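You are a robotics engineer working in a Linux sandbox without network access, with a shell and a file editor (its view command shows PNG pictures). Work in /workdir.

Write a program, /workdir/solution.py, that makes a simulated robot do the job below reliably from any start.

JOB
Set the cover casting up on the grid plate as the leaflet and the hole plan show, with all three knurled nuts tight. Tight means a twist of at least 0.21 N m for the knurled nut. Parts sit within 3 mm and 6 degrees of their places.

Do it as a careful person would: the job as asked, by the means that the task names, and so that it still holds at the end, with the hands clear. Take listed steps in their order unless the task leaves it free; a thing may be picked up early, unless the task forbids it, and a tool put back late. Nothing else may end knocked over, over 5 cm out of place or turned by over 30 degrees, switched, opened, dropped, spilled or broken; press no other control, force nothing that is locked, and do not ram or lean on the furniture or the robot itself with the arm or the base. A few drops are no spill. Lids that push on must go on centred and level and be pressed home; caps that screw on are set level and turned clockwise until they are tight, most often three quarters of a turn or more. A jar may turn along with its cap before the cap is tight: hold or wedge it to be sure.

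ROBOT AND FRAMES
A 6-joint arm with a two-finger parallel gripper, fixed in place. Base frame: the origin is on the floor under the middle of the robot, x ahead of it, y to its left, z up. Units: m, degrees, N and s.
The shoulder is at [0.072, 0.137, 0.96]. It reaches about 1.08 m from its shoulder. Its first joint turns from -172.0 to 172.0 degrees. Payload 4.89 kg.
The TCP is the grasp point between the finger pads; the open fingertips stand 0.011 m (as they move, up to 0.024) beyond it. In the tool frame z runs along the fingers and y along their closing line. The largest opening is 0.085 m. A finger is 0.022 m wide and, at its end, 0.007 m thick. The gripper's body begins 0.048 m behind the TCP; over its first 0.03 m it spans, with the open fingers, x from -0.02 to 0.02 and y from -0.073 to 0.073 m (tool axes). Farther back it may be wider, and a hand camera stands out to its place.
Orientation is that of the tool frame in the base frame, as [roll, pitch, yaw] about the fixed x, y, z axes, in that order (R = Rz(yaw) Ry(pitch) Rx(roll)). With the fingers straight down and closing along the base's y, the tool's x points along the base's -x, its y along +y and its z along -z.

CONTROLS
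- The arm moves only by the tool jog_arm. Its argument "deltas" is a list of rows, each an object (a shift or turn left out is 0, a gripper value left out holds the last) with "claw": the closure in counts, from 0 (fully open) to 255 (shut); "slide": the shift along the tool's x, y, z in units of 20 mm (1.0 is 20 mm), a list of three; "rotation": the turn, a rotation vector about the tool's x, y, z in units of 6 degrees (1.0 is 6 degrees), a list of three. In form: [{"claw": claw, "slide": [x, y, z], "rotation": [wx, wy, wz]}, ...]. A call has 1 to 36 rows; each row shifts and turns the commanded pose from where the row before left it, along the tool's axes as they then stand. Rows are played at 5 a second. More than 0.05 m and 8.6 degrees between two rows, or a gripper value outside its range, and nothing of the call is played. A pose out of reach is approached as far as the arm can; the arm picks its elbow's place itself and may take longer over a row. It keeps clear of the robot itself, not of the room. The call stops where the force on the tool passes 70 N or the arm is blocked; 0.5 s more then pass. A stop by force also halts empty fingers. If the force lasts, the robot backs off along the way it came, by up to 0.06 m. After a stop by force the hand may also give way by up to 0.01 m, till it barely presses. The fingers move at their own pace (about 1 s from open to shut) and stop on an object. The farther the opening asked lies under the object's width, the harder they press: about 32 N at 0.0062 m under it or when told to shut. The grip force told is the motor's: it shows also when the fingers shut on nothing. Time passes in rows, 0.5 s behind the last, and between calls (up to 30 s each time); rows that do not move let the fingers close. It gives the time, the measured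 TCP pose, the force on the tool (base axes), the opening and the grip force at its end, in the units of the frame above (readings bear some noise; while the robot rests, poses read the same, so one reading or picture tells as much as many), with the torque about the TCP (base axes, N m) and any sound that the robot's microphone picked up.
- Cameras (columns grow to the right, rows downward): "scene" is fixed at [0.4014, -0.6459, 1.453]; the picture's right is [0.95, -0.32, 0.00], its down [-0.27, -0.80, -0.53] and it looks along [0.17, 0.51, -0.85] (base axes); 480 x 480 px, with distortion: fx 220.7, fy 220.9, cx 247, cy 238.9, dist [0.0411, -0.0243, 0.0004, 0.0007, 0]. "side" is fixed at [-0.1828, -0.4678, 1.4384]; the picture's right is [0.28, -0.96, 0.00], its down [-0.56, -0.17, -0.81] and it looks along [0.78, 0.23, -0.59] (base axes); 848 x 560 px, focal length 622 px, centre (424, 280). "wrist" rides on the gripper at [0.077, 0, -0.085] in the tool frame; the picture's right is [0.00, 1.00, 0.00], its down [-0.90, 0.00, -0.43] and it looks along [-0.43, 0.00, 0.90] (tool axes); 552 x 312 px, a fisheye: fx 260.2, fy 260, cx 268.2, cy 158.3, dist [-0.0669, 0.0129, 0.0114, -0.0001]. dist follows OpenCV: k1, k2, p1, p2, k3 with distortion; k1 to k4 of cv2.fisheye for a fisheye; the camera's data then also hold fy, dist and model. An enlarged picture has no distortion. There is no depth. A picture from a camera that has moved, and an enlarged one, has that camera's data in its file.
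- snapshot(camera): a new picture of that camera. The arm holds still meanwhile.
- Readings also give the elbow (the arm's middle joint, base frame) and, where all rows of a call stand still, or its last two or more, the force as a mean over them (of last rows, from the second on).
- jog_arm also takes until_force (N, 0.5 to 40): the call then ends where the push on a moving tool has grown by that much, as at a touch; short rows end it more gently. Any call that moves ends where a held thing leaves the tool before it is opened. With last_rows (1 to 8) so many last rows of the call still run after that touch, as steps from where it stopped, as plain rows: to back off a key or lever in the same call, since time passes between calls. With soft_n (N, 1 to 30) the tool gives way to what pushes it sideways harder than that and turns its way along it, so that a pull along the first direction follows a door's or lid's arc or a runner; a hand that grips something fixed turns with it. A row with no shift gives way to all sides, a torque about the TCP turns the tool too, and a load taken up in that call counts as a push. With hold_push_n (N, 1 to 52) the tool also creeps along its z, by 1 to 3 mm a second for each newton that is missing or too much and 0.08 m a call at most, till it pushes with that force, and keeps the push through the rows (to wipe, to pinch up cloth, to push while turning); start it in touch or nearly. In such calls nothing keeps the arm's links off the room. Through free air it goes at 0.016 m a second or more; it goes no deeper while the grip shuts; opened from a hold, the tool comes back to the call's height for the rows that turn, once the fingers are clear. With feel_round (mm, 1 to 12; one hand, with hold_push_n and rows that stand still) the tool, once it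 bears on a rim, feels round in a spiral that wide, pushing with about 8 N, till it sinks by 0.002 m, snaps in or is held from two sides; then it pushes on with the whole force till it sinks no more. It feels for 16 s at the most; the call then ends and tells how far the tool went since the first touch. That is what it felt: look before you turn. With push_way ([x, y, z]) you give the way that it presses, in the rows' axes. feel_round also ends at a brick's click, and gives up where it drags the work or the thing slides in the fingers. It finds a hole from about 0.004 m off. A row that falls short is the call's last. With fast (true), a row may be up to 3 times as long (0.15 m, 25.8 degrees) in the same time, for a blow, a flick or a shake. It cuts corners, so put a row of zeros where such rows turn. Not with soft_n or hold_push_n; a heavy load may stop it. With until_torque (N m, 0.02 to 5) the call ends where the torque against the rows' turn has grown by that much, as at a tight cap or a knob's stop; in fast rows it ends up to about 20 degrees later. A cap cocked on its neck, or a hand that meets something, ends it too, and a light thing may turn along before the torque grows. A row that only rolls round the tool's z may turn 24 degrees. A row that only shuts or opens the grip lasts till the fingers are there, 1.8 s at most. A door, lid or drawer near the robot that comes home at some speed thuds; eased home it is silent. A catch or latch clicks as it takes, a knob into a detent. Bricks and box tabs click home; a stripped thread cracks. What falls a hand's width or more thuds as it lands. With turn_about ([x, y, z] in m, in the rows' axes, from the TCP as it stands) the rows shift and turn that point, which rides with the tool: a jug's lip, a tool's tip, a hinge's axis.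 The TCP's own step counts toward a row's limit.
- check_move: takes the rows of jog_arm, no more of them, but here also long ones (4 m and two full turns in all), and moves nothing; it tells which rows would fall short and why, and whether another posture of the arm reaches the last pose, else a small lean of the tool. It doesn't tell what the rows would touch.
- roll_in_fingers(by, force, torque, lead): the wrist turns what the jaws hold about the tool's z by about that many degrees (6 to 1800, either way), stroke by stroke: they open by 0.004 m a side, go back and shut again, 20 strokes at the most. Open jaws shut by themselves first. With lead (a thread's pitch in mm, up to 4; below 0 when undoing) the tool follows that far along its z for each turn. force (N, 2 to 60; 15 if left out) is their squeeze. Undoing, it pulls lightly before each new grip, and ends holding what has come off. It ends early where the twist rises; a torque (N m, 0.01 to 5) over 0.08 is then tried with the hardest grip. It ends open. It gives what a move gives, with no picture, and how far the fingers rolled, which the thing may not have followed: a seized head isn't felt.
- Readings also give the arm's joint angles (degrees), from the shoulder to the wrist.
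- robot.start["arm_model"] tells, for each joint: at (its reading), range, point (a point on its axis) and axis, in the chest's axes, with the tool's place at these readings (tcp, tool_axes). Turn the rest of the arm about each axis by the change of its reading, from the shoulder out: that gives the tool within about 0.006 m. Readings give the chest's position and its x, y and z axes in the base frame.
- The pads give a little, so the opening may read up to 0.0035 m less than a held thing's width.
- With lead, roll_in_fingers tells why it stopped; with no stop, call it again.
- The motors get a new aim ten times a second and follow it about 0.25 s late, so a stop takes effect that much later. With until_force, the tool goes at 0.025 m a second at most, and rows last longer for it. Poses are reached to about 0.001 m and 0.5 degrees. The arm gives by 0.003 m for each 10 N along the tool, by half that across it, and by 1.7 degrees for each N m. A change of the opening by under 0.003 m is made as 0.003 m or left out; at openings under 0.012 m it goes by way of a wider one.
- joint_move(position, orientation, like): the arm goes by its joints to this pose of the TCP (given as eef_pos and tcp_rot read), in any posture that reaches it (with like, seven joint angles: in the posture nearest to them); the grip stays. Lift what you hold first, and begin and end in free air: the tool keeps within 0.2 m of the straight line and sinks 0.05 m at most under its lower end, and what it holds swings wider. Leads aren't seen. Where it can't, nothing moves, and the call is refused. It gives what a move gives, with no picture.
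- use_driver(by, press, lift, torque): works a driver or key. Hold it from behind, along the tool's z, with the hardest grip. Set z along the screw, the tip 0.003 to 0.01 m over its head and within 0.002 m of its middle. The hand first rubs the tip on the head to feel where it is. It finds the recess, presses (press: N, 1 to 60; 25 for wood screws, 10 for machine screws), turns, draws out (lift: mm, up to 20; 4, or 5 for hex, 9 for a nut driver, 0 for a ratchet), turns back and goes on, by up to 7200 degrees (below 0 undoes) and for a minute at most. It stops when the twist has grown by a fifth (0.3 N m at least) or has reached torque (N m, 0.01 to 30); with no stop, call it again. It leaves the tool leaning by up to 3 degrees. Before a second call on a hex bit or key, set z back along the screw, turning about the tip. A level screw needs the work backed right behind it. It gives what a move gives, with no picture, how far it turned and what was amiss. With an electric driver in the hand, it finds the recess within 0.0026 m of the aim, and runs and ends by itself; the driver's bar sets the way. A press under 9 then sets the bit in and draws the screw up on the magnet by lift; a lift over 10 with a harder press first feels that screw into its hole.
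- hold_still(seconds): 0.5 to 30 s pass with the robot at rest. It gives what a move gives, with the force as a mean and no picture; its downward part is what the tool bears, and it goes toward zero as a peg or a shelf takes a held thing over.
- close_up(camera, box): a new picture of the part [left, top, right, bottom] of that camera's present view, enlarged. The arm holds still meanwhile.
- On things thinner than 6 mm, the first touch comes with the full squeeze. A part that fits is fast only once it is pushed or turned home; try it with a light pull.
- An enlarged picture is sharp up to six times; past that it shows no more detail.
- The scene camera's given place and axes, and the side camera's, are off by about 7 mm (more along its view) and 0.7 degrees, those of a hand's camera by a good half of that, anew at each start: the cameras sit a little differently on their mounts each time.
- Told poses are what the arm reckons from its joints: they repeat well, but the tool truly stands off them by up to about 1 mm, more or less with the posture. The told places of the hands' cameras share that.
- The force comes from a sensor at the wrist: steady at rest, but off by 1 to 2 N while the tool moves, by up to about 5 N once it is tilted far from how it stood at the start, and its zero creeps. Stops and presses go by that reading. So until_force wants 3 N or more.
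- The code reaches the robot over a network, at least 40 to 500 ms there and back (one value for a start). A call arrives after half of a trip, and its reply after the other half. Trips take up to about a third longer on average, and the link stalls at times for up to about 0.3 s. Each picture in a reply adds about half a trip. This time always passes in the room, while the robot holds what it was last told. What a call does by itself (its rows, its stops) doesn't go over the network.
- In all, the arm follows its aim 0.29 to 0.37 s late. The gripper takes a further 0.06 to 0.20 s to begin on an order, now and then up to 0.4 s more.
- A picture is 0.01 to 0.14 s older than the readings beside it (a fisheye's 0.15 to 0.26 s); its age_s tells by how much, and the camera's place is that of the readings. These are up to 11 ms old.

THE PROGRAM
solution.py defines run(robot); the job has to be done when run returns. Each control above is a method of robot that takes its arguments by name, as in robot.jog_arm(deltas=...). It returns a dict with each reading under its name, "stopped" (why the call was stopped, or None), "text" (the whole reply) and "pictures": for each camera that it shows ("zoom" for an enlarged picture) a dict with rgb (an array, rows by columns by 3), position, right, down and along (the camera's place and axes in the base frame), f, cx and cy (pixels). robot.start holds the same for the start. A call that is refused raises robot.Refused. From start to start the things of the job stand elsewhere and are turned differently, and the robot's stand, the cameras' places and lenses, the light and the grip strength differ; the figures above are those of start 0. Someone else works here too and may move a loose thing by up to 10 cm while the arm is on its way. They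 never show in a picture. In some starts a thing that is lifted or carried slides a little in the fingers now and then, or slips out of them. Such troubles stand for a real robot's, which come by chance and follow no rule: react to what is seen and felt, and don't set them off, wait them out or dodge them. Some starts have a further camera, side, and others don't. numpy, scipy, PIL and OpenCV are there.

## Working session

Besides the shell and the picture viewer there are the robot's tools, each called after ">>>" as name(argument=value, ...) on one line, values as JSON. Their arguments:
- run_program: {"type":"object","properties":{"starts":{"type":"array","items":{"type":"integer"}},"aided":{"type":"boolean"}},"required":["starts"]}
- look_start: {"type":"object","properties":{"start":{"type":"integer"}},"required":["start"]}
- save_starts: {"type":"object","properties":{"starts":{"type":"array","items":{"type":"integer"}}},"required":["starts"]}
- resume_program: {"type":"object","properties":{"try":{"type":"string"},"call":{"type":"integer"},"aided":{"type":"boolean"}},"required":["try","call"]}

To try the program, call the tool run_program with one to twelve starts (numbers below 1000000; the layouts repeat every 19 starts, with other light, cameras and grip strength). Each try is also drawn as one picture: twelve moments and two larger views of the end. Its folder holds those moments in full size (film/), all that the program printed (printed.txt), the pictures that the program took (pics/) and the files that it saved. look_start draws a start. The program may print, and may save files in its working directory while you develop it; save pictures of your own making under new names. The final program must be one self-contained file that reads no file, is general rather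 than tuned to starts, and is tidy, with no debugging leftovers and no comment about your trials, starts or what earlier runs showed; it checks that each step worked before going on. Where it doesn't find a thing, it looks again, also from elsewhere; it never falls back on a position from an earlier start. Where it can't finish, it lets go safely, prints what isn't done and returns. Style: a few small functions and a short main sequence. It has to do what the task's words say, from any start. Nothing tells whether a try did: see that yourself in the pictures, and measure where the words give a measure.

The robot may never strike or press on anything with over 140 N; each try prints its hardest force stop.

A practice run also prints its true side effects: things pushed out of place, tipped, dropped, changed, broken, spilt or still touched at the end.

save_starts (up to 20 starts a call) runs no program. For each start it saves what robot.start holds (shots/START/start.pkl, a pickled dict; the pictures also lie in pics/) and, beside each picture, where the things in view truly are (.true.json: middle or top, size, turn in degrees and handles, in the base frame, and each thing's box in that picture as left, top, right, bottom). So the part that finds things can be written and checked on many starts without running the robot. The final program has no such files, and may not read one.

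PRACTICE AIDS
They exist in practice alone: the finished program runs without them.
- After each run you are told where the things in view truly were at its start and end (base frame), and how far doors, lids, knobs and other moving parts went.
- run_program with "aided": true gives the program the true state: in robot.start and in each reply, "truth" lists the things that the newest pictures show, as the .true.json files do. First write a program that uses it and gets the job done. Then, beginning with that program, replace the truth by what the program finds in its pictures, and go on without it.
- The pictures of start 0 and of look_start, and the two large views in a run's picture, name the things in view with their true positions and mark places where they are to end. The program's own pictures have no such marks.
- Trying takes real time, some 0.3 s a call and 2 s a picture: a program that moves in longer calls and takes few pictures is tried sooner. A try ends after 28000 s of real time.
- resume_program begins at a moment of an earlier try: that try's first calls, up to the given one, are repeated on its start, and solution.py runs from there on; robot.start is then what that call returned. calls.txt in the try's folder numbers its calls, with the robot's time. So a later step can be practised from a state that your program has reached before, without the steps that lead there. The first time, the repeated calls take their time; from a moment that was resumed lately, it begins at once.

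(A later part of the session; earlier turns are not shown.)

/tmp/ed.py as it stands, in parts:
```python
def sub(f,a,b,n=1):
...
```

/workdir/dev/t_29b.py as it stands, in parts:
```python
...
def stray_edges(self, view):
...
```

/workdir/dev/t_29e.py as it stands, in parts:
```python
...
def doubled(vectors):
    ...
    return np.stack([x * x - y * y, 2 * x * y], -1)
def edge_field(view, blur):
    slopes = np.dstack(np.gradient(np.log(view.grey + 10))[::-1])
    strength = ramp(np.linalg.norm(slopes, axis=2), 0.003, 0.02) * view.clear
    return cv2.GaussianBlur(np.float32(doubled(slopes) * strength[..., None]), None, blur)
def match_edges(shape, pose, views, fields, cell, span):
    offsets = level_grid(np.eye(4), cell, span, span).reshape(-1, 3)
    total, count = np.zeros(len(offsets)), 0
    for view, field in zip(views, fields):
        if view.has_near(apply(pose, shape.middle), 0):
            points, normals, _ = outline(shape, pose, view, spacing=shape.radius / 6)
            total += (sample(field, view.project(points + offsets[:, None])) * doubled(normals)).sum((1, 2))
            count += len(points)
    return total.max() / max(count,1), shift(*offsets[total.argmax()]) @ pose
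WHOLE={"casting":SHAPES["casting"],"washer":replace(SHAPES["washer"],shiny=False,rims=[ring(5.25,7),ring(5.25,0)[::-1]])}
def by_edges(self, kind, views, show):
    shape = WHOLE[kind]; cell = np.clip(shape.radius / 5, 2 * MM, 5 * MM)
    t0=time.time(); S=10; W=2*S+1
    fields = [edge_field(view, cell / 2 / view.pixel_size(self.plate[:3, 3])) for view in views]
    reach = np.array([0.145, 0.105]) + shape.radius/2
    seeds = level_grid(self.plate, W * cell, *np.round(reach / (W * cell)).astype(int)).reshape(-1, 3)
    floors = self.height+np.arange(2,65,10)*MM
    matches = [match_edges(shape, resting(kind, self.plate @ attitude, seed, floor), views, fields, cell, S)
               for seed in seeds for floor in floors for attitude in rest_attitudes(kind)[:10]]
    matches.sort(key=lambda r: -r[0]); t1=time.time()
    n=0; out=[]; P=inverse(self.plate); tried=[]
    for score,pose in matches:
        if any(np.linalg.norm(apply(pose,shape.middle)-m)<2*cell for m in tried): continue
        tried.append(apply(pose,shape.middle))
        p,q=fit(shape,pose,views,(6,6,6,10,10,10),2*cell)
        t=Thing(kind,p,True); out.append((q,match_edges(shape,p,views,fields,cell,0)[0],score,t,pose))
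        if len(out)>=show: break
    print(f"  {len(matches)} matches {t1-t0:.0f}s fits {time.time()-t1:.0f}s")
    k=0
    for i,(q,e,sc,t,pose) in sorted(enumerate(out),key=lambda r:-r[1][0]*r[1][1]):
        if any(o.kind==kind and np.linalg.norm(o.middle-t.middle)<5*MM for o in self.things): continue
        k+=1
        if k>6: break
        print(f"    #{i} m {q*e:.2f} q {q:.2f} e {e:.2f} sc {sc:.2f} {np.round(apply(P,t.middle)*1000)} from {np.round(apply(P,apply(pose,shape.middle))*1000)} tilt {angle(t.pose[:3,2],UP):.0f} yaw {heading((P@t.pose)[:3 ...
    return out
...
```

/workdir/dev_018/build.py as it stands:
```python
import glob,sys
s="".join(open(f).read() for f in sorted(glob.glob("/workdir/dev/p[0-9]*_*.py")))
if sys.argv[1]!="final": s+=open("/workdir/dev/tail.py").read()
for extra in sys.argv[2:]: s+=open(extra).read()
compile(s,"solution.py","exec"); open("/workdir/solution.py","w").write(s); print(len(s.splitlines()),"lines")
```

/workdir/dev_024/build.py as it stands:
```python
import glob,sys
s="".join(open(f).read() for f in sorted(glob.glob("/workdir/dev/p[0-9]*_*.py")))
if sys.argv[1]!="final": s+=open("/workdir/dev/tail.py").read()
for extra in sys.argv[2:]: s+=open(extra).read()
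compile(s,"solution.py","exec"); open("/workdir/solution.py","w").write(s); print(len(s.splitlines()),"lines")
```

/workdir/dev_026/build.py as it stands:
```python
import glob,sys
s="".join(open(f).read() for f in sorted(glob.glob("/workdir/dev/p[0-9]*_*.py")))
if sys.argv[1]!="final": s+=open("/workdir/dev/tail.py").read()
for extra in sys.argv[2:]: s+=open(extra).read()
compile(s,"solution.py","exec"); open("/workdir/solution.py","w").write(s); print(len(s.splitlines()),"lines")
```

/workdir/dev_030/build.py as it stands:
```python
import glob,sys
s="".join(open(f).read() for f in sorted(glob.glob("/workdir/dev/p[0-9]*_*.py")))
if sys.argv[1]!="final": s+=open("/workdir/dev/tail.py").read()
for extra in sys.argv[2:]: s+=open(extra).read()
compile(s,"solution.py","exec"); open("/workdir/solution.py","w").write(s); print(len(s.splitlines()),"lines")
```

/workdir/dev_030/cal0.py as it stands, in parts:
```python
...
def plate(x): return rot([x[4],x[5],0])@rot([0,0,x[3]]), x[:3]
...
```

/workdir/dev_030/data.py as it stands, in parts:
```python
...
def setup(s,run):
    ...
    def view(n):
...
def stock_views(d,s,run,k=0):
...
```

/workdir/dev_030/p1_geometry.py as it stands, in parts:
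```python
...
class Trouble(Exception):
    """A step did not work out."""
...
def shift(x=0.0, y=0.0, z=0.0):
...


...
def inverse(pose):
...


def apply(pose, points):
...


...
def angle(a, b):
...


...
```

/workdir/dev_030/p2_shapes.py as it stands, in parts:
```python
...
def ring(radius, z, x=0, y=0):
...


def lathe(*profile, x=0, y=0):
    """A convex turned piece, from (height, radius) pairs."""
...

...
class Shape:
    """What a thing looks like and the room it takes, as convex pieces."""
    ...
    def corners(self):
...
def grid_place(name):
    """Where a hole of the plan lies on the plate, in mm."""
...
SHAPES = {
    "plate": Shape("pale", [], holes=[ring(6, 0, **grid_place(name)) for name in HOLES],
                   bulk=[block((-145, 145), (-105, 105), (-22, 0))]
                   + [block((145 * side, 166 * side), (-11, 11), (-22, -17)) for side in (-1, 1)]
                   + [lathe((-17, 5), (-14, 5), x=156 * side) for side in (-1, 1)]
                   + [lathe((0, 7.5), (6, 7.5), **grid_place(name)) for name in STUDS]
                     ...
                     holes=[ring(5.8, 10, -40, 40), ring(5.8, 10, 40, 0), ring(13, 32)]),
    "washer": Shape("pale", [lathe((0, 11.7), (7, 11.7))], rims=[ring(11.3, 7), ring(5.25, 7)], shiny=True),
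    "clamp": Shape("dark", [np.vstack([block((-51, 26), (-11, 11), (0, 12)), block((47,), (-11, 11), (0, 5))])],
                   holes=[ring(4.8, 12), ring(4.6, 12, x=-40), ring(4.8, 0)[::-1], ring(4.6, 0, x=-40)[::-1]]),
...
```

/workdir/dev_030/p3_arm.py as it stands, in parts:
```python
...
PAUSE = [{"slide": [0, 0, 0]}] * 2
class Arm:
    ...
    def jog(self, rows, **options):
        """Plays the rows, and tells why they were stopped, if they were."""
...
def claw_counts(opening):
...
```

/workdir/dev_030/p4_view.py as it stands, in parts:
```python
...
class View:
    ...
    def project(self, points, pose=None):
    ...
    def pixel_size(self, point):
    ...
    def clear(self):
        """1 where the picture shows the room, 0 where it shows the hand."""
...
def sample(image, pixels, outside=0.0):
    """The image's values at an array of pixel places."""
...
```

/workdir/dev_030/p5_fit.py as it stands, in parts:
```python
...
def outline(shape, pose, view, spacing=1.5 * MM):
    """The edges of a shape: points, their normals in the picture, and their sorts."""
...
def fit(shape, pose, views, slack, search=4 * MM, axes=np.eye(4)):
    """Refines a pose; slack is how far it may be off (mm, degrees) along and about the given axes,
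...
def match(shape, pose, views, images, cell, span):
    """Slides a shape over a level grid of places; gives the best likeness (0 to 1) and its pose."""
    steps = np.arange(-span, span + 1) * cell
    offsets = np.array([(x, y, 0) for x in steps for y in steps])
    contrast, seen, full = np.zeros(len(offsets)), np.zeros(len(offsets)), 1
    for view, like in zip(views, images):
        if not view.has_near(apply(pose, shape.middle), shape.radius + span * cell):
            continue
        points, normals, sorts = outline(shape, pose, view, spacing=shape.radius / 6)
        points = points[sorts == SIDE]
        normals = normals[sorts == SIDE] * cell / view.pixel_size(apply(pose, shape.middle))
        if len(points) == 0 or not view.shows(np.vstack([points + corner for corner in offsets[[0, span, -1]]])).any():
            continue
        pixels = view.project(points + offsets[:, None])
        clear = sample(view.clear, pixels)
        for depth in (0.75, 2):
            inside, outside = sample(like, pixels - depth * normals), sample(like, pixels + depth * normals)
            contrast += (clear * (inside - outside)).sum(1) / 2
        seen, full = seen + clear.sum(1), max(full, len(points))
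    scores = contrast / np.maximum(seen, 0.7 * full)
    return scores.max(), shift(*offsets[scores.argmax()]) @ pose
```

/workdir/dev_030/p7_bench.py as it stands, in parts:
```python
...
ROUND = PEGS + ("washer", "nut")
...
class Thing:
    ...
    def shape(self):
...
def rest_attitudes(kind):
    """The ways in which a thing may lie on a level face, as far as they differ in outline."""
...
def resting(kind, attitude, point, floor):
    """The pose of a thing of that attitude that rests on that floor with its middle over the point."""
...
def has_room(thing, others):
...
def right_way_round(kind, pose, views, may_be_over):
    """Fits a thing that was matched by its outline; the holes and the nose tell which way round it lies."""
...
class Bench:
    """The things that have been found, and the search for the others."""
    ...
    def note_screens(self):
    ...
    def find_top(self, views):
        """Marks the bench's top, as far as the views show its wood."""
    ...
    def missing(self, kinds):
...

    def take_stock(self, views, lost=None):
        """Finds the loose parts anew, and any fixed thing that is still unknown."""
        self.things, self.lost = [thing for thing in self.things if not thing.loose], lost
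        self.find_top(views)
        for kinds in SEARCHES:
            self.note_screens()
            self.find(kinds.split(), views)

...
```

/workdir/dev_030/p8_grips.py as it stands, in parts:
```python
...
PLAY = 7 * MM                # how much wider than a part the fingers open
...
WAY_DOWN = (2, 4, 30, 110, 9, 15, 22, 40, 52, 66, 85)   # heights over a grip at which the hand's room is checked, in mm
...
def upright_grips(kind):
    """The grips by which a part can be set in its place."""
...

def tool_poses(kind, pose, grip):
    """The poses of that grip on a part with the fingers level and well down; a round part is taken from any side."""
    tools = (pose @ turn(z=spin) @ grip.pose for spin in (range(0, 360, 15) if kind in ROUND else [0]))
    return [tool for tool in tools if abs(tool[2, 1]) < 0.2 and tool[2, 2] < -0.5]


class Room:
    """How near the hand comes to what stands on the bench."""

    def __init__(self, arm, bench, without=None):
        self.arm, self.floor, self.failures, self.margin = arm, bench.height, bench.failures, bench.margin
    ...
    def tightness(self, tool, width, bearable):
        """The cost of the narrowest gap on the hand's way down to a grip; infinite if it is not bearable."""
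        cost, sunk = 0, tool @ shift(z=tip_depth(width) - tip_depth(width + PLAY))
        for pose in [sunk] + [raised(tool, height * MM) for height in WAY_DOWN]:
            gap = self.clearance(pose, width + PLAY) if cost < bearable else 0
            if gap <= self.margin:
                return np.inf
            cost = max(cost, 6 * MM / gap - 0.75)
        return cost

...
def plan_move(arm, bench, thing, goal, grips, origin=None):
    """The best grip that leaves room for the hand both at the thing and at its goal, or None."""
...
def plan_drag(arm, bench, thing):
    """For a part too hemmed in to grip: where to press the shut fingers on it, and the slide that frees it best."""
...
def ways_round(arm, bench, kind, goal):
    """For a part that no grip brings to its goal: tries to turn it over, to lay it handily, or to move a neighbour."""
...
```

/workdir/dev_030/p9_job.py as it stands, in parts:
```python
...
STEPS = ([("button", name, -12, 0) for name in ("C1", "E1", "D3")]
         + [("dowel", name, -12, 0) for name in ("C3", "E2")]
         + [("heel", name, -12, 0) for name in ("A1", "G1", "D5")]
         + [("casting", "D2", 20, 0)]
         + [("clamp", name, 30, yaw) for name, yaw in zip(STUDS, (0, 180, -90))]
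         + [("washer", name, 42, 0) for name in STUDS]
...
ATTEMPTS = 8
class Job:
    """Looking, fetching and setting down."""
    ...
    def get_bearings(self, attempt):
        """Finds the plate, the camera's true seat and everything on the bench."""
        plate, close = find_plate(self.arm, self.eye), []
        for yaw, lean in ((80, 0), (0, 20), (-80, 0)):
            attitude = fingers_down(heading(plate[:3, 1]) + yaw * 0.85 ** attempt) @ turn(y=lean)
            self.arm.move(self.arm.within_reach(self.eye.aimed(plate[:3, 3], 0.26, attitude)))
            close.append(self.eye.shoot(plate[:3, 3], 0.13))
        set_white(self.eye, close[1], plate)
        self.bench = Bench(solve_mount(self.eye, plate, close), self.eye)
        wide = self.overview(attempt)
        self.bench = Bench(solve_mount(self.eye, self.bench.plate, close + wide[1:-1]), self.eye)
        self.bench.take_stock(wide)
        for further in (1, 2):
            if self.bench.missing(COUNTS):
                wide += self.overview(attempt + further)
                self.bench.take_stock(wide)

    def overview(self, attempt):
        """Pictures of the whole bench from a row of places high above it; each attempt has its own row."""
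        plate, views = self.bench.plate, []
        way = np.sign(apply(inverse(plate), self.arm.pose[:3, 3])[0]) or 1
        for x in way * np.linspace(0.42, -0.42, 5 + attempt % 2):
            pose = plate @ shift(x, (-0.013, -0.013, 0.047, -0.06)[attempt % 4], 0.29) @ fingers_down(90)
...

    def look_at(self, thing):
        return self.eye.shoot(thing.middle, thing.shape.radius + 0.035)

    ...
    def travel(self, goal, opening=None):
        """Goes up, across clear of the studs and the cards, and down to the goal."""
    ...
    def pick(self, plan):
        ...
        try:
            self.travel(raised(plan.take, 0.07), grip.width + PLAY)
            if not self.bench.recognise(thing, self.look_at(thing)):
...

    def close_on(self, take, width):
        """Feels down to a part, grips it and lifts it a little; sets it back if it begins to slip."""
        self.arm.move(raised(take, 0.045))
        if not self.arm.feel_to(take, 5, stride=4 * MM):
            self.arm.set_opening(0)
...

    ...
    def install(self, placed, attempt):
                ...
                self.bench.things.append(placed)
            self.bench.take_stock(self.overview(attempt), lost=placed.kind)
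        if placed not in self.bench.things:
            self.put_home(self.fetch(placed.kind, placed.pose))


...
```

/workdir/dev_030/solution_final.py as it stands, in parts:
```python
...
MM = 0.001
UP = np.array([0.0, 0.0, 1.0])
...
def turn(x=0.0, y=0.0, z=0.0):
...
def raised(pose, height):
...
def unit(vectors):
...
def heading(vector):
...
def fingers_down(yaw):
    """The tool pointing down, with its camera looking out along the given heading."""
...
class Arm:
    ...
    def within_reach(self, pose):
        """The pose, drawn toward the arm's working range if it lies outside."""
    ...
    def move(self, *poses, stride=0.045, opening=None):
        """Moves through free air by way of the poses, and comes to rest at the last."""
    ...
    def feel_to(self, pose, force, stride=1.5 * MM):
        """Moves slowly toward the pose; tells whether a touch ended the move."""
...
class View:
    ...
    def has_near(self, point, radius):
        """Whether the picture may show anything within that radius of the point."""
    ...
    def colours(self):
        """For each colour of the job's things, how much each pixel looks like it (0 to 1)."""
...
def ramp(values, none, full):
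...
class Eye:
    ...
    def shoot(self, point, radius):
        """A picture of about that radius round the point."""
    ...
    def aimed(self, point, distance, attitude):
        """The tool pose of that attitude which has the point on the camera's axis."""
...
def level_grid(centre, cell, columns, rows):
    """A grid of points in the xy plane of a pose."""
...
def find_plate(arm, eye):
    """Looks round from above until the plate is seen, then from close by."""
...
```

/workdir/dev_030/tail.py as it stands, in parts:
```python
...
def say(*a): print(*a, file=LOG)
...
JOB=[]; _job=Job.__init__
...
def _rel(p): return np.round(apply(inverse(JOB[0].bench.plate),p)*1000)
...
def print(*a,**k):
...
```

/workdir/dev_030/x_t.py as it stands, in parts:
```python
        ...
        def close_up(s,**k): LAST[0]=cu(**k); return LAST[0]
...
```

```bash
cd /workdir/dev; python3 - <<'E'
s=open("t_29e.py").read()
s=s.replace('''def edge_field(view, blur):
''','''def known_edges(self, view):
    free = view.clear.copy()
    for thing in self.things:
        for piece in thing.shape.solids + thing.shape.holes + thing.shape.rims:
            if len(piece) == 8 or 1:
                hull = cv2.convexHull(np.round(view.project(apply(thing.pose, piece))).astype(np.int32))
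                cv2.polylines(free, [hull], True, 0, int(os.environ.get("TH",3)))
    return free
def edge_field(view, blur, free):
''').replace("* view.clear\n    return cv2.GaussianBlur(np.float32(doubled(slopes) * strength[..., None]), None, blur)","* free\n    return cv2.GaussianBlur(np.float32(np.dstack([doubled(slopes) * strength[..., None], free])), None, blur)")
s=s.replace('''            total += (sample(field, view.project(points + offsets[:, None])) * doubled(normals)).sum((1, 2))
            count += len(points)
    return total.max() / max(count,1), shift(*offsets[total.argmax()]) @ pose''','''            values = sample(field, view.project(points + offsets[:, None]))
            total += (values[..., :2] * doubled(normals)).sum((1, 2))
            count = count + 0.6 * values[..., 2].sum(1) + 0.4 * len(points)
    total /= np.maximum(count,1)
    return total.max(), shift(*offsets[total.argmax()]) @ pose''')
s=s.replace("view.pixel_size(self.plate[:3, 3])) for","view.pixel_size(self.plate[:3, 3]), known_edges(self,view)) for")
open("t_29f.py","w").write(s)
E
(python3 t_29f.py 41+0 48+0 43+0 > /tmp/a.txt 2>&1 & python3 t_29f.py 41+1 48+1 43+1 > /tmp/b.txt 2>&1; wait); cat /tmp/a.txt /tmp/b.txt | cut -c1-130
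```

```text
41+0 washer
  2450 matches 26s fits 5s
    #11 m 0.37 q 0.83 e 0.45 sc 0.39 [126. -40.   3.] from [127. -41.   2.] tilt 89 yaw -179 room False
    #6 m 0.27 q 0.60 e 0.45 sc 0.41 [121. -40.   3.] from [122. -39.   3.] tilt 12 yaw 169 room True
    #16 m 0.26 q 0.74 e 0.36 sc 0.37 [ -46. -100.   41.] from [ -44. -103.   32.] tilt 88 yaw -89 room True
    #21 m 0.26 q 0.70 e 0.37 sc 0.36 [-104. -100.   -0.] from [-103. -103.    2.] tilt 80 yaw -90 room False
    #26 m 0.25 q 0.72 e 0.34 sc 0.35 [ -33. -101.   22.] from [ -31. -103.   22.] tilt 87 yaw -90 room True
    #0 m 0.24 q 0.54 e 0.45 sc 0.42 [123. -41.  11.] from [123. -41.  12.] tilt 90 yaw -179 room True
48+0 washer
  2450 matches 32s fits 4s
    #8 m 0.36 q 0.75 e 0.48 sc 0.33 [68.  6. 13.] from [70.  5. 22.] tilt 114 yaw 176 room True
    #2 m 0.22 q 0.64 e 0.35 sc 0.38 [72.  6. 14.] from [72.  7. 12.] tilt 91 yaw -172 room True
    #0 m 0.21 q 0.77 e 0.28 sc 0.39 [ -25. -101.   -7.] from [ -19. -104.    1.] tilt 83 yaw -91 room False
    #3 m 0.18 q 0.69 e 0.26 sc 0.36 [ -26. -101.   12.] from [ -25. -104.   11.] tilt 85 yaw -90 room True
    #1 m 0.18 q 0.96 e 0.18 sc 0.39 [ -27. -102.  -18.] from [ -22. -104.   -9.] tilt 88 yaw -90 room False
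    #33 m 0.17 q 0.76 e 0.22 sc 0.28 [ -31. -101.   12.] from [ -35. -103.   21.] tilt 92 yaw -91 room True
43+0 washer
  2450 matches 27s fits 4s
    #2 m 0.27 q 0.75 e 0.37 sc 0.40 [ -22. -101.    6.] from [ -21. -103.    2.] tilt 89 yaw -89 room False
    #13 m 0.26 q 0.73 e 0.35 sc 0.34 [ -26. -101.   12.] from [ -24. -103.   12.] tilt 85 yaw -90 room True
    #8 m 0.23 q 0.63 e 0.36 sc 0.34 [ -99. -101.    6.] from [-103. -103.    2.] tilt 85 yaw -90 room False
    #5 m 0.22 q 0.66 e 0.33 sc 0.36 [  24. -101.   -0.] from [  24. -103.    2.] tilt 85 yaw -90 room False
    #21 m 0.22 q 0.74 e 0.29 sc 0.32 [-47. -78.  45.] from [-46. -77.  44.] tilt 37 yaw 1 room True
    #20 m 0.21 q 0.65 e 0.32 sc 0.32 [ -45. -100.   42.] from [ -48. -103.   32.] tilt 86 yaw -90 room True
41+1 washer
  2450 matches 18s fits 2s
    #2 m 0.34 q 0.76 e 0.44 sc 0.42 [124. -40.  14.] from [123. -41.  12.] tilt 110 yaw -177 room True
    #20 m 0.31 q 0.80 e 0.39 sc 0.35 [120. -40.   0.] from [123. -37.   2.] tilt 46 yaw -162 room False
    #13 m 0.28 q 0.70 e 0.41 sc 0.36 [120. -40.   0.] from [125. -43.   2.] tilt 45 yaw 177 room False
    #5 m 0.19 q 0.41 e 0.47 sc 0.39 [-107.  -69.   17.] from [-103.  -69.   12.] tilt 83 yaw -89 room True
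    #21 m 0.19 q 0.56 e 0.34 sc 0.34 [108. -71.   1.] from [108. -70.   2.] tilt 88 yaw -82 room False
    #4 m 0.19 q 0.45 e 0.41 sc 0.40 [-108.  -71.   -9.] from [-111.  -70.   -8.] tilt 84 yaw -93 room False
48+1 washer
  2450 matches 28s fits 2s
    #32 m 0.29 q 0.67 e 0.44 sc 0.33 [66.  8. 12.] from [67.  9. 12.] tilt 103 yaw 178 room True
    #21 m 0.29 q 0.63 e 0.46 sc 0.35 [71.  7. 23.] from [73.  5. 32.] tilt 78 yaw -6 room True
    #30 m 0.28 q 0.61 e 0.45 sc 0.34 [71.  7. 23.] from [77.  5. 42.] tilt 103 yaw 176 room True
    #35 m 0.26 q 0.57 e 0.46 sc 0.33 [71.  7. 23.] from [75.  7. 22.] tilt 103 yaw 178 room True
    #24 m 0.18 q 0.44 e 0.41 sc 0.34 [-97. -67.  44.] from [-99. -65.  42.] tilt 82 yaw -95 room False
    #15 m 0.17 q 0.42 e 0.41 sc 0.36 [ 80. -69.  21.] from [ 85. -69.  21.] tilt 84 yaw -92 room True
43+1 washer
  2450 matches 19s fits 2s
    #17 m 0.24 q 0.74 e 0.32 sc 0.35 [-47. -79.  43.] from [-46. -77.  44.] tilt 25 yaw -5 room True
    #29 m 0.21 q 0.50 e 0.41 sc 0.32 [  2. -38.  36.] from [  4. -38.  33.] tilt 37 yaw -175 room False
    #34 m 0.16 q 0.60 e 0.28 sc 0.32 [130. -68.   8.] from [ 97. -63.   2.] tilt 85 yaw -92 room False
    #13 m 0.16 q 0.39 e 0.42 sc 0.36 [-100.  -68.   36.] from [-97. -67.  32.] tilt 81 yaw -86 room False
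    #3 m 0.15 q 0.41 e 0.37 sc 0.39 [-112.  -68.    9.] from [-113.  -69.   12.] tilt 82 yaw -91 room True
    #38 m 0.14 q 0.58 e 0.25 sc 0.31 [ 13. -50.  35.] from [ 14. -51.  32.] tilt 106 yaw -40 room False
```

```bash
cd /workdir/dev; cat /tmp/ed.py; python3 - <<'E'
exec(open("/tmp/ed.py").read())
sub("p2_shapes.py",'''    "washer": Shape("pale", [lathe((0, 11.7), (7, 11.7))], rims=[ring(11.3, 7), ring(5.25, 7)], shiny=True),
''','''    "washer": Shape("pale", [lathe((0, 11.7), (7, 11.7))], shiny=True,
                    rims=[ring(11.3, 7), ring(5.25, 7), ring(5.25, 0)[::-1]]),
''')
sub("p5_fit.py",'''    return scores.max(), shift(*offsets[scores.argmax()]) @ pose
''','''    return scores.max(), shift(*offsets[scores.argmax()]) @ pose


def doubled(vectors):
    """Directions in the picture, in a form that is the same for opposite ones."""
    x, y = np.moveaxis(unit(vectors), -1, 0)
    return np.stack([x * x - y * y, 2 * x * y], -1)


def match_edges(shape, pose, views, fields, cell, span):
    """Like match, but by the way the pictures' edges run, whatever the colours."""
    offsets = level_grid(np.eye(4), cell, span, span).reshape(-1, 3)
    agreement, seen = np.zeros(len(offsets)), 30
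    for view, edges in zip(views, fields):
        if view.has_near(apply(pose, shape.middle), 0):
            points, normals, _ = outline(shape, pose, view, spacing=shape.radius / 6)
            values = sample(edges, view.project(points + offsets[:, None]))
            agreement += (values[..., :2] * doubled(normals)).sum((1, 2))
            seen = seen + (0.4 + 0.6 * values[..., 2]).sum(1)
    scores = agreement / seen
    return scores.max(), shift(*offsets[scores.argmax()]) @ pose
''')
sub("p7_bench.py",'''    def take_stock(self''','''    def stray_edges(self, view, blur):
        """For each pixel: how its edge runs, unless a known thing has one there, and whether none has."""
        free = view.clear.copy()
        for thing in self.things:
            for piece in thing.shape.solids + thing.shape.holes + thing.shape.rims:
                pixels = np.round(view.project(apply(thing.pose, piece))).astype(np.int32)
                cv2.polylines(free, [cv2.convexHull(pixels)], True, 0, 3)
        slopes = np.dstack(np.gradient(np.log(view.grey + 10))[::-1])
        strength = free * ramp(np.linalg.norm(slopes, axis=2), 0.003, 0.02)
        edges = np.dstack([doubled(slopes) * strength[..., None], free]).astype(np.float32)
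        return cv2.GaussianBlur(edges, None, blur / view.pixel_size(self.plate[:3, 3]))

    def find_by_edges(self, kind, views):
        """Adds a pale part that fell on or against the plate, where its colour does not set it off."""
        shape = replace(SHAPES[kind], shiny=False)
        cell = np.clip(shape.radius / 5, 2 * MM, 5 * MM)
        fields = [self.stray_edges(view, cell / 2) for view in views]
        counts = np.round((SHAPES["plate"].corners[:, :2].max(0) + shape.radius) / (21 * cell)).astype(int)
        seeds, floors = level_grid(self.plate, 21 * cell, *counts).reshape(-1, 3), np.arange(2, 65, 10) * MM
        poses = (resting(kind, self.plate @ attitude, seed, self.height + floor)
                 for attitude, seed, floor in product(rest_attitudes(kind)[:10], seeds, floors))
        matches = sorted((match_edges(shape, pose, views, fields, cell, 10) for pose in poses), key=lambda m: -m[0])
        fits = [fit(shape, pose, views, (6, 6, 6, 10, 10, 10), 2 * cell) for _, pose in matches[:40]]
        merits = [quality * match_edges(shape, pose, views, fields, cell, 0)[0]
                  * has_room(Thing(kind, pose), self.things) for pose, quality in fits]
        if max(merits) > 0.15:
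            pose = fits[np.argmax(merits)][0]
            self.things.append(Thing(kind, right_way_round(kind, pose, views, False)[0], loose=True))

    def take_stock(self''')
sub("p8_grips.py",'''def tool_poses(kind, pose, grip):
    """The poses of that grip on a part with the fingers level and well down; a round part is taken from any side."""
    tools = (pose @ turn(z=spin) @ grip.pose for spin in (range(0, 360, 15) if kind in ROUND else [0]))
    return [tool for tool in tools if abs(tool[2, 1]) < 0.2 and tool[2, 2] < -0.5]
''','''def tool_poses(kind, pose, grip):
    """The poses of that grip on a part with the fingers level and well down; a round part is taken from any side."""
    tools = (pose @ turn(z=spin) @ grip.pose for spin in (range(0, 360, 15) if kind in ROUND else [0]))
    return [tool for tool in tools if abs(tool[2, 1]) < (0.5 if kind == "casting" else 0.2) and tool[2, 2] < -0.5]


def backed(tool, height):
    """The tool drawn up by about that much, within the plane between its fingers."""
    return shift(*height * (UP - tool[2, 1] * tool[:3, 1])) @ tool
''')
sub("p8_grips.py","[raised(tool, height * MM) for height in WAY_DOWN]","[backed(tool, height * MM) for height in WAY_DOWN]")
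sub("p9_job.py","self.arm.move(raised(take, 0.045))\n        if not self.arm.feel_to(take, 5","self.arm.move(backed(take, 0.045))\n        if not self.arm.feel_to(take, 5")
sub("p9_job.py","self.travel(raised(plan.take, 0.07), grip.width + PLAY)","self.travel(backed(plan.take, 0.07), grip.width + PLAY)")
sub("p9_job.py",'''        plate, close = find_plate(self.arm, self.eye), []
        for yaw, lean in ((80, 0), (0, 20), (-80, 0)):
            attitude = fingers_down(heading(plate[:3, 1]) + yaw * 0.85 ** attempt) @ turn(y=lean)
            self.arm.move(self.arm.within_reach(self.eye.aimed(plate[:3, 3], 0.26, attitude)))
            close.append(self.eye.shoot(plate[:3, 3], 0.13))
''','''        plate = find_plate(self.arm, self.eye)
        close = self.look_round(plate, 0.13, attempt, self.arm.move)
''')
sub("p9_job.py",'''    def overview(self''','''    def look_round(self, plate, radius, attempt, go):
        """Pictures of that radius of the plate from three sides; each attempt has its own sides."""
        views = []
        for yaw, lean in ((80, 0), (0, 20), (-80, 0)):
            attitude = fingers_down(heading(plate[:3, 1]) + yaw * 0.85 ** attempt) @ turn(y=lean)
            go(self.arm.within_reach(self.eye.aimed(plate[:3, 3], 0.13 + radius, attitude)))
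            views.append(self.eye.shoot(plate[:3, 3], radius))
        return views

    def overview(self''')
sub("p9_job.py",'''            self.bench.take_stock(self.overview(attempt), lost=placed.kind)
''','''            self.take_stock(placed.kind, attempt)
''')
sub("p9_job.py",'''    def look_at(self''','''    def take_stock(self, lost, attempt):
        """Finds the loose parts anew after one of that kind may have fallen."""
        wide = self.overview(attempt)
        self.bench.take_stock(wide, lost)
        if SHAPES[lost].colour == "pale" and self.bench.missing([lost]):
            self.bench.find_by_edges(lost, wide + self.look_round(self.bench.plate, 0.18, attempt, self.travel))

    def look_at(self''')
E
python3 build.py final; awk 'length>120' ../solution.py; cp ../dev_030/solution_final.py ../solution.py; cat t_plan2.py; cat t_survey.py; cat x_resume.py x_go.py
```

```text
def sub(f,a,b,n=1):
    f="/workdir/dev/"+f; s=open(f).read(); assert s.count(a)>=1,(f,a); open(f,"w").write(s.replace(a,b) if n==0 else s.replace(a,b,n))
1584 lines
exec(open("t_mc.py").read().split("def scene")[0])
def one(s):
    arm,b=world(s); t0=time.time(); out=[]; tot=0
    for st in STEPS:
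        goal=goal_of(b,*st); b.margin=MARGIN
        for _ in range(6):
            p=min(filter(None,(plan_move(arm,b,t,goal,upright_grips(st[0])) for t in b.wanted(st[0]))),key=lambda p:p.cost,default=None)
            if p: break
            q=next(filter(None,ways_round(arm,b,st[0],goal)),None)
            if q: q.thing.pose=q.put@inverse(q.grip.pose); out.append(f"shift:{q.thing.kind}")
            else: b.margin/=4; out.append("tight")
        t=p.thing if p else b.wanted(st[0])[0]; tot+=p.cost if p else 0
        if not p: out.append("**NONE "+st[0])
        t.pose,t.loose=goal,False
    return f"{s}: cost {tot:.1f} {time.time()-t0:.0f}s {' '.join(out)}"
if __name__=="__main__":
    import multiprocessing as mp
    with mp.Pool(2) as p: print(" | ".join(p.map(one,sorted(RUNS),1)))
import sys,time,os
os.environ["OMP_NUM_THREADS"]="1"; os.environ["OPENBLAS_NUM_THREADS"]="1"
exec(open("/workdir/dev/data.py").read())
NAMES={"rest button":"button","bullet dowel":"dowel","heel post":"heel","probe ball post":"ball","cover casting":"casting","strap clamp":"clamp","thick washer":"washer"}
def one(a):
    run,s=a.split(":"); s=int(s); out=[]
    d,arm,eye,b,view=setup(s,run); views=[view(n) for n in stock_views(d,s,run)]; t0=time.time()
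    b.take_stock(views); plate=b.plate
    pickle.dump([(t.kind,t.pose,t.loose) for t in b.things],open(f"/tmp/bench{s}.pkl","wb"))
    out.append(f"start {s} {time.time()-t0:.0f}s n={len(b.things)}")
    tr=truth(s)
    for th in b.things[1:]:
        c=[(np.linalg.norm(np.array(t['centre'])-th.middle),t) for t in tr if NAMES.get(t['name'])==th.kind]
        e=min(c,key=lambda x:x[0]) if c else None
        bad=e is not None and (e[0]>0.0035 or abs(e[1]['tilt']-th.tilt)>20)
        if bad or (th.kind=="nut" and th.tilt): out.append(f"    {th.kind} {np.round(apply(inverse(plate),th.middle)*1000)} tilt {th.tilt} "+(f"{e[1]['tilt']} err {np.round((th.middle-e[1]['centre'])*1000,1)}" if e else ""))
    tile([draw(v,[(t.kind,t.pose) for t in b.things],1,False) for v in views],3,f"/workdir/v/s{s}.png")
    return "\n".join(out)
if __name__=="__main__":
    import multiprocessing as mp
    with mp.Pool(os.cpu_count()) as p:
        for r in p.imap(one,sys.argv[1:]): print(r)

def resumed(robot, name, things=None):
    import types
    d=pickle.load(open(f"/workdir/runs/{name}/log.pkl","rb")); st=dict(d["start"]); st["pictures"]={"wrist":d["wrist"]}
    rec=Rec(robot); now=robot.start; rec.start=st; job=Job(rec); job.arm.reading=now; rec.last=now
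    job.eye.correction=d["correction"]; job.eye.balance=d["balance"]; job.bench=Bench(d["things"][0][1],job.eye)
    job.bench.things=[Thing(*t) for t in (things or d["things"])]; job.bench.note_screens()
    return job,rec,d

def run(robot):
    import glob
    def gap(name):
        ts=[float(l.split()[1]) for l in open(f"/workdir/runs/{name}/calls.txt") if l.split()[0].isdigit() and int(l.split()[0])==RESUME[name]]
        return abs(ts[0]-robot.start["t"])
    name=min(RESUME,key=gap); job,rec,d=resumed(robot,name); print(name)
    try:
        job.bench.take_stock(job.overview(1),lost=STEPS[sum(not t.loose and t.kind in PARTS for t in job.bench.things)][0])
        done=sum(not t.loose and t.kind in PARTS for t in job.bench.things)
        for st in STEPS[done:done+1]: persist(str(st),partial(job.install,job.in_place(*st)))
        print("done")
    except Exception: say(traceback.format_exc()); print(traceback.format_exc()[-600:])
    pickle.dump(dict(pics=rec.pics,fits=FITS,start=d["start"],wrist=d["wrist"],correction=d["correction"],balance=d["balance"],things=[(t.kind,t.pose,t.loose) for t in job.bench.things]),open("log.pkl","wb"))
RESUME={"026_start103":313}
```

```bash
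cd /workdir/dev; cat > x_drop3.py <<'E'

RNG=[None]; DROPPED={}; ODDS={"washer":1,"casting":1}; ATTEMPTS=6; STEPS=STEPS[:15]; EDGE=[]; TRUTH={}
_home=Job.put_home
def _drop(self,plan):
    if RNG[0] is None: RNG[0]=np.random.default_rng(int(abs(self.bench.plate[0,3])*1e7)+6)
    key=(plan.thing.kind,sum(not t.loose for t in self.bench.things))
    DROPPED[key]=DROPPED.get(key,0)+1
    if DROPPED[key]<=1 and RNG[0].random()<ODDS.get(plan.thing.kind,0):
        load=apply(self.in_hand,self.held.shape.corners)
        ends=[self.arm.within_reach(raised(p,max(self.bench.plate[2,3]+0.075-apply(p,load)[:,2].min(),0))) for p in (self.arm.pose,plan.put)]
        rows=self.arm.rows(ends,0.025); n=len(rows); k=max(n-int(RNG[0].integers(1,9)),3); rows=rows[:k+3]; rows[k]["claw"]=claw_counts(self.arm.opening+0.008)
        self.arm.jog(rows+PAUSE+PAUSE)
        raise Trouble(f"TEST DROP at row {k}/{n}")
    return _home(self,plan)
Job.put_home=_drop
_edges=Bench.find_by_edges
def _by_edges(self,kind,views):
    before=[(t.kind,t.pose,t.loose) for t in self.things]
    QUIET.append(1); t0=time.time(); _edges(self,kind,views); QUIET.pop()
    robot=JOB[0].arm.robot.robot; truth=[t for t in robot.close_up(camera="wrist",box=[0,0,552,312]).get("truth",[]) if kind in t["name"]]
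    found=self.things[-1] if len(self.things)>len(before) else None
    EDGE.append(dict(kind=kind,views=[v.n for v in views],things=before,truth=truth,found=found and found.pose))
    pickle.dump(EDGE,open("edge.pkl","wb"))
    say("EDGES",kind,f"{time.time()-t0:.0f}s","found",found and (_rel(found.middle),round(angle(found.pose[:3,2],UP))),"truth",[(_rel(np.array(t.get("centre",t.get("middle")))),t.get("tilt")) for t in truth])
Bench.find_by_edges=_by_edges
E
python3 - <<'E'
import pickle,glob
f=sorted(glob.glob("/workdir/shots/0/start.pkl"))[0]; d=pickle.load(open(f,"rb")); print(list(d))
import json; print(json.load(open("/workdir/shots/0/pics/000_side.true.json"))["things"][9])
E
grep -l truth x_*.py tail.py; cat > t_29g.py <<'E'
import sys,time,os
os.environ["OMP_NUM_THREADS"]="1"; os.environ["OPENBLAS_NUM_THREADS"]="1"
exec(open("/workdir/dev/data.py").read())
CASES={40:4,47:4,51:1,41:6,48:7,43:3}
for s in map(int,sys.argv[1:]):
    k=CASES[s]; kind="casting" if s in (40,47,51) else "washer"
    d,arm,eye,b,view=setup(s,"029"); b.things=[Thing(*t) for t in d["things"]]; b.note_screens()
    vs=[view(n) for j in (k,k+1) for n in stock_views(d,s,"029",j)]; b.find_top(vs)
    t0=time.time(); n=len(b.things); b.find_by_edges(kind,vs); P=inverse(b.plate); t=b.things[-1]
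    print(s,kind,f"{time.time()-t0:.0f}s",len(b.things)>n and (np.round(apply(P,t.middle)*1000),round(angle(t.pose[:3,2],UP)),round(heading((P@t.pose)[:3,0]))))
    st=next(x for x in STEPS if x[0]==kind and (kind=="casting" or x[1]=="D4"))
    goal=b.plate@shift(*np.multiply([*grid_place(st[1]).values(),st[2]],MM))
    p=plan_move(arm,b,t,goal,upright_grips(kind)); q=p or next(filter(None,ways_round(arm,b,kind,goal)),None)
    print("   plan","direct" if p else "round" if q else None, q and (q.thing.kind,round(q.cost,1),np.round((P@q.take)[:3],2).tolist()), "" if q else ("drag",plan_drag(arm,b,t) is not None))
E
(python3 t_29g.py 40 47 51 > /tmp/a.txt 2>&1 & python3 t_29g.py 41 48 43 > /tmp/b.txt 2>&1; wait); cat /tmp/a.txt /tmp/b.txt
```

```text
['stopped', 'text', 't', 'eef_pos', 'tcp_rot', 'wrist_force', 'torque', 'gripper_width', 'grip_force', 'joint angles', 'elbow', 'chest position', 'chest axes', 'pictures', 'arm_model']
{'name': 'cover casting', 'centre': [0.417, -0.587, 0.756], 'size': [0.106, 0.106, 0.032], 'yaw': 29.0, 'tilt': 0, 'foot_top_z': [0.74, 0.772], 'box': [585, 426, 693, 507]}
x_drop3.py
x_t.py
40 casting 63s (array([187.,  43.,   7.]), 11, 30)
   plan direct ('casting', np.float64(0.3), [[-0.27, -0.95, -0.18, 0.19], [-0.96, 0.27, 0.02, 0.04], [0.03, 0.18, -0.98, 0.03]]) 
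47 casting 64s (array([  7., -31.,  41.]), 20, -19)
   plan direct ('casting', np.float64(0.7), [[-0.83, -0.45, 0.34, 0.0], [-0.46, 0.89, 0.06, -0.03], [-0.33, -0.1, -0.94, 0.06]]) 
51 casting 58s (array([  5., -48.,  47.]), 9, 3)
   plan direct ('casting', np.float64(0.3), [[-0.65, -0.75, 0.07, 0.0], [-0.74, 0.66, 0.15, -0.05], [-0.16, 0.05, -0.99, 0.07]]) 
41 washer 59s (array([125., -42.,  13.]), 107, -150)
   plan round ('washer', np.float64(9.0), [[0.19, -0.95, 0.23, 0.12], [-0.97, -0.22, -0.13, -0.03], [0.17, -0.2, -0.97, 0.03]]) 
48 washer 59s (array([66.,  8., 12.]), 79, 166)
   plan round ('washer', np.float64(9.0), [[0.91, -0.09, -0.41, 0.08], [-0.1, -1.0, 0.01, 0.01], [-0.41, 0.03, -0.91, 0.03]]) 
43 washer 59s (array([-47., -78.,  43.]), 10, 4)
   plan direct ('washer', np.float64(2.1), [[-0.98, -0.06, -0.17, -0.04], [-0.06, 1.0, -0.02, -0.08], [0.17, -0.0, -0.98, 0.06]]) 
```

```bash
cd /workdir/dev; timeout 500 python3 t_plan2.py; python3 build.py dev x_drop3.py
```

```text
0: cost 31.6 21s  | 1: cost 30.2 28s shift:heel | 2: cost 27.1 28s  | 3: cost 36.5 23s shift:button | 4: cost 26.0 24s  | 5: cost 24.2 22s  | 6: cost 30.7 15s  | 7: cost 26.1 21s  | 8: cost 34.0 20s tight shift:ball | 9: cost 24.9 19s  | 10: cost 25.3 20s  | 11: cost 28.2 21s  | 12: cost 25.1 19s  | 13: cost 25.1 21s shift:nut | 14: cost 25.6 21s  | 15: cost 32.9 25s shift:heel | 16: cost 25.4 18s  | 17: cost 24.9 19s 
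1706 lines
```

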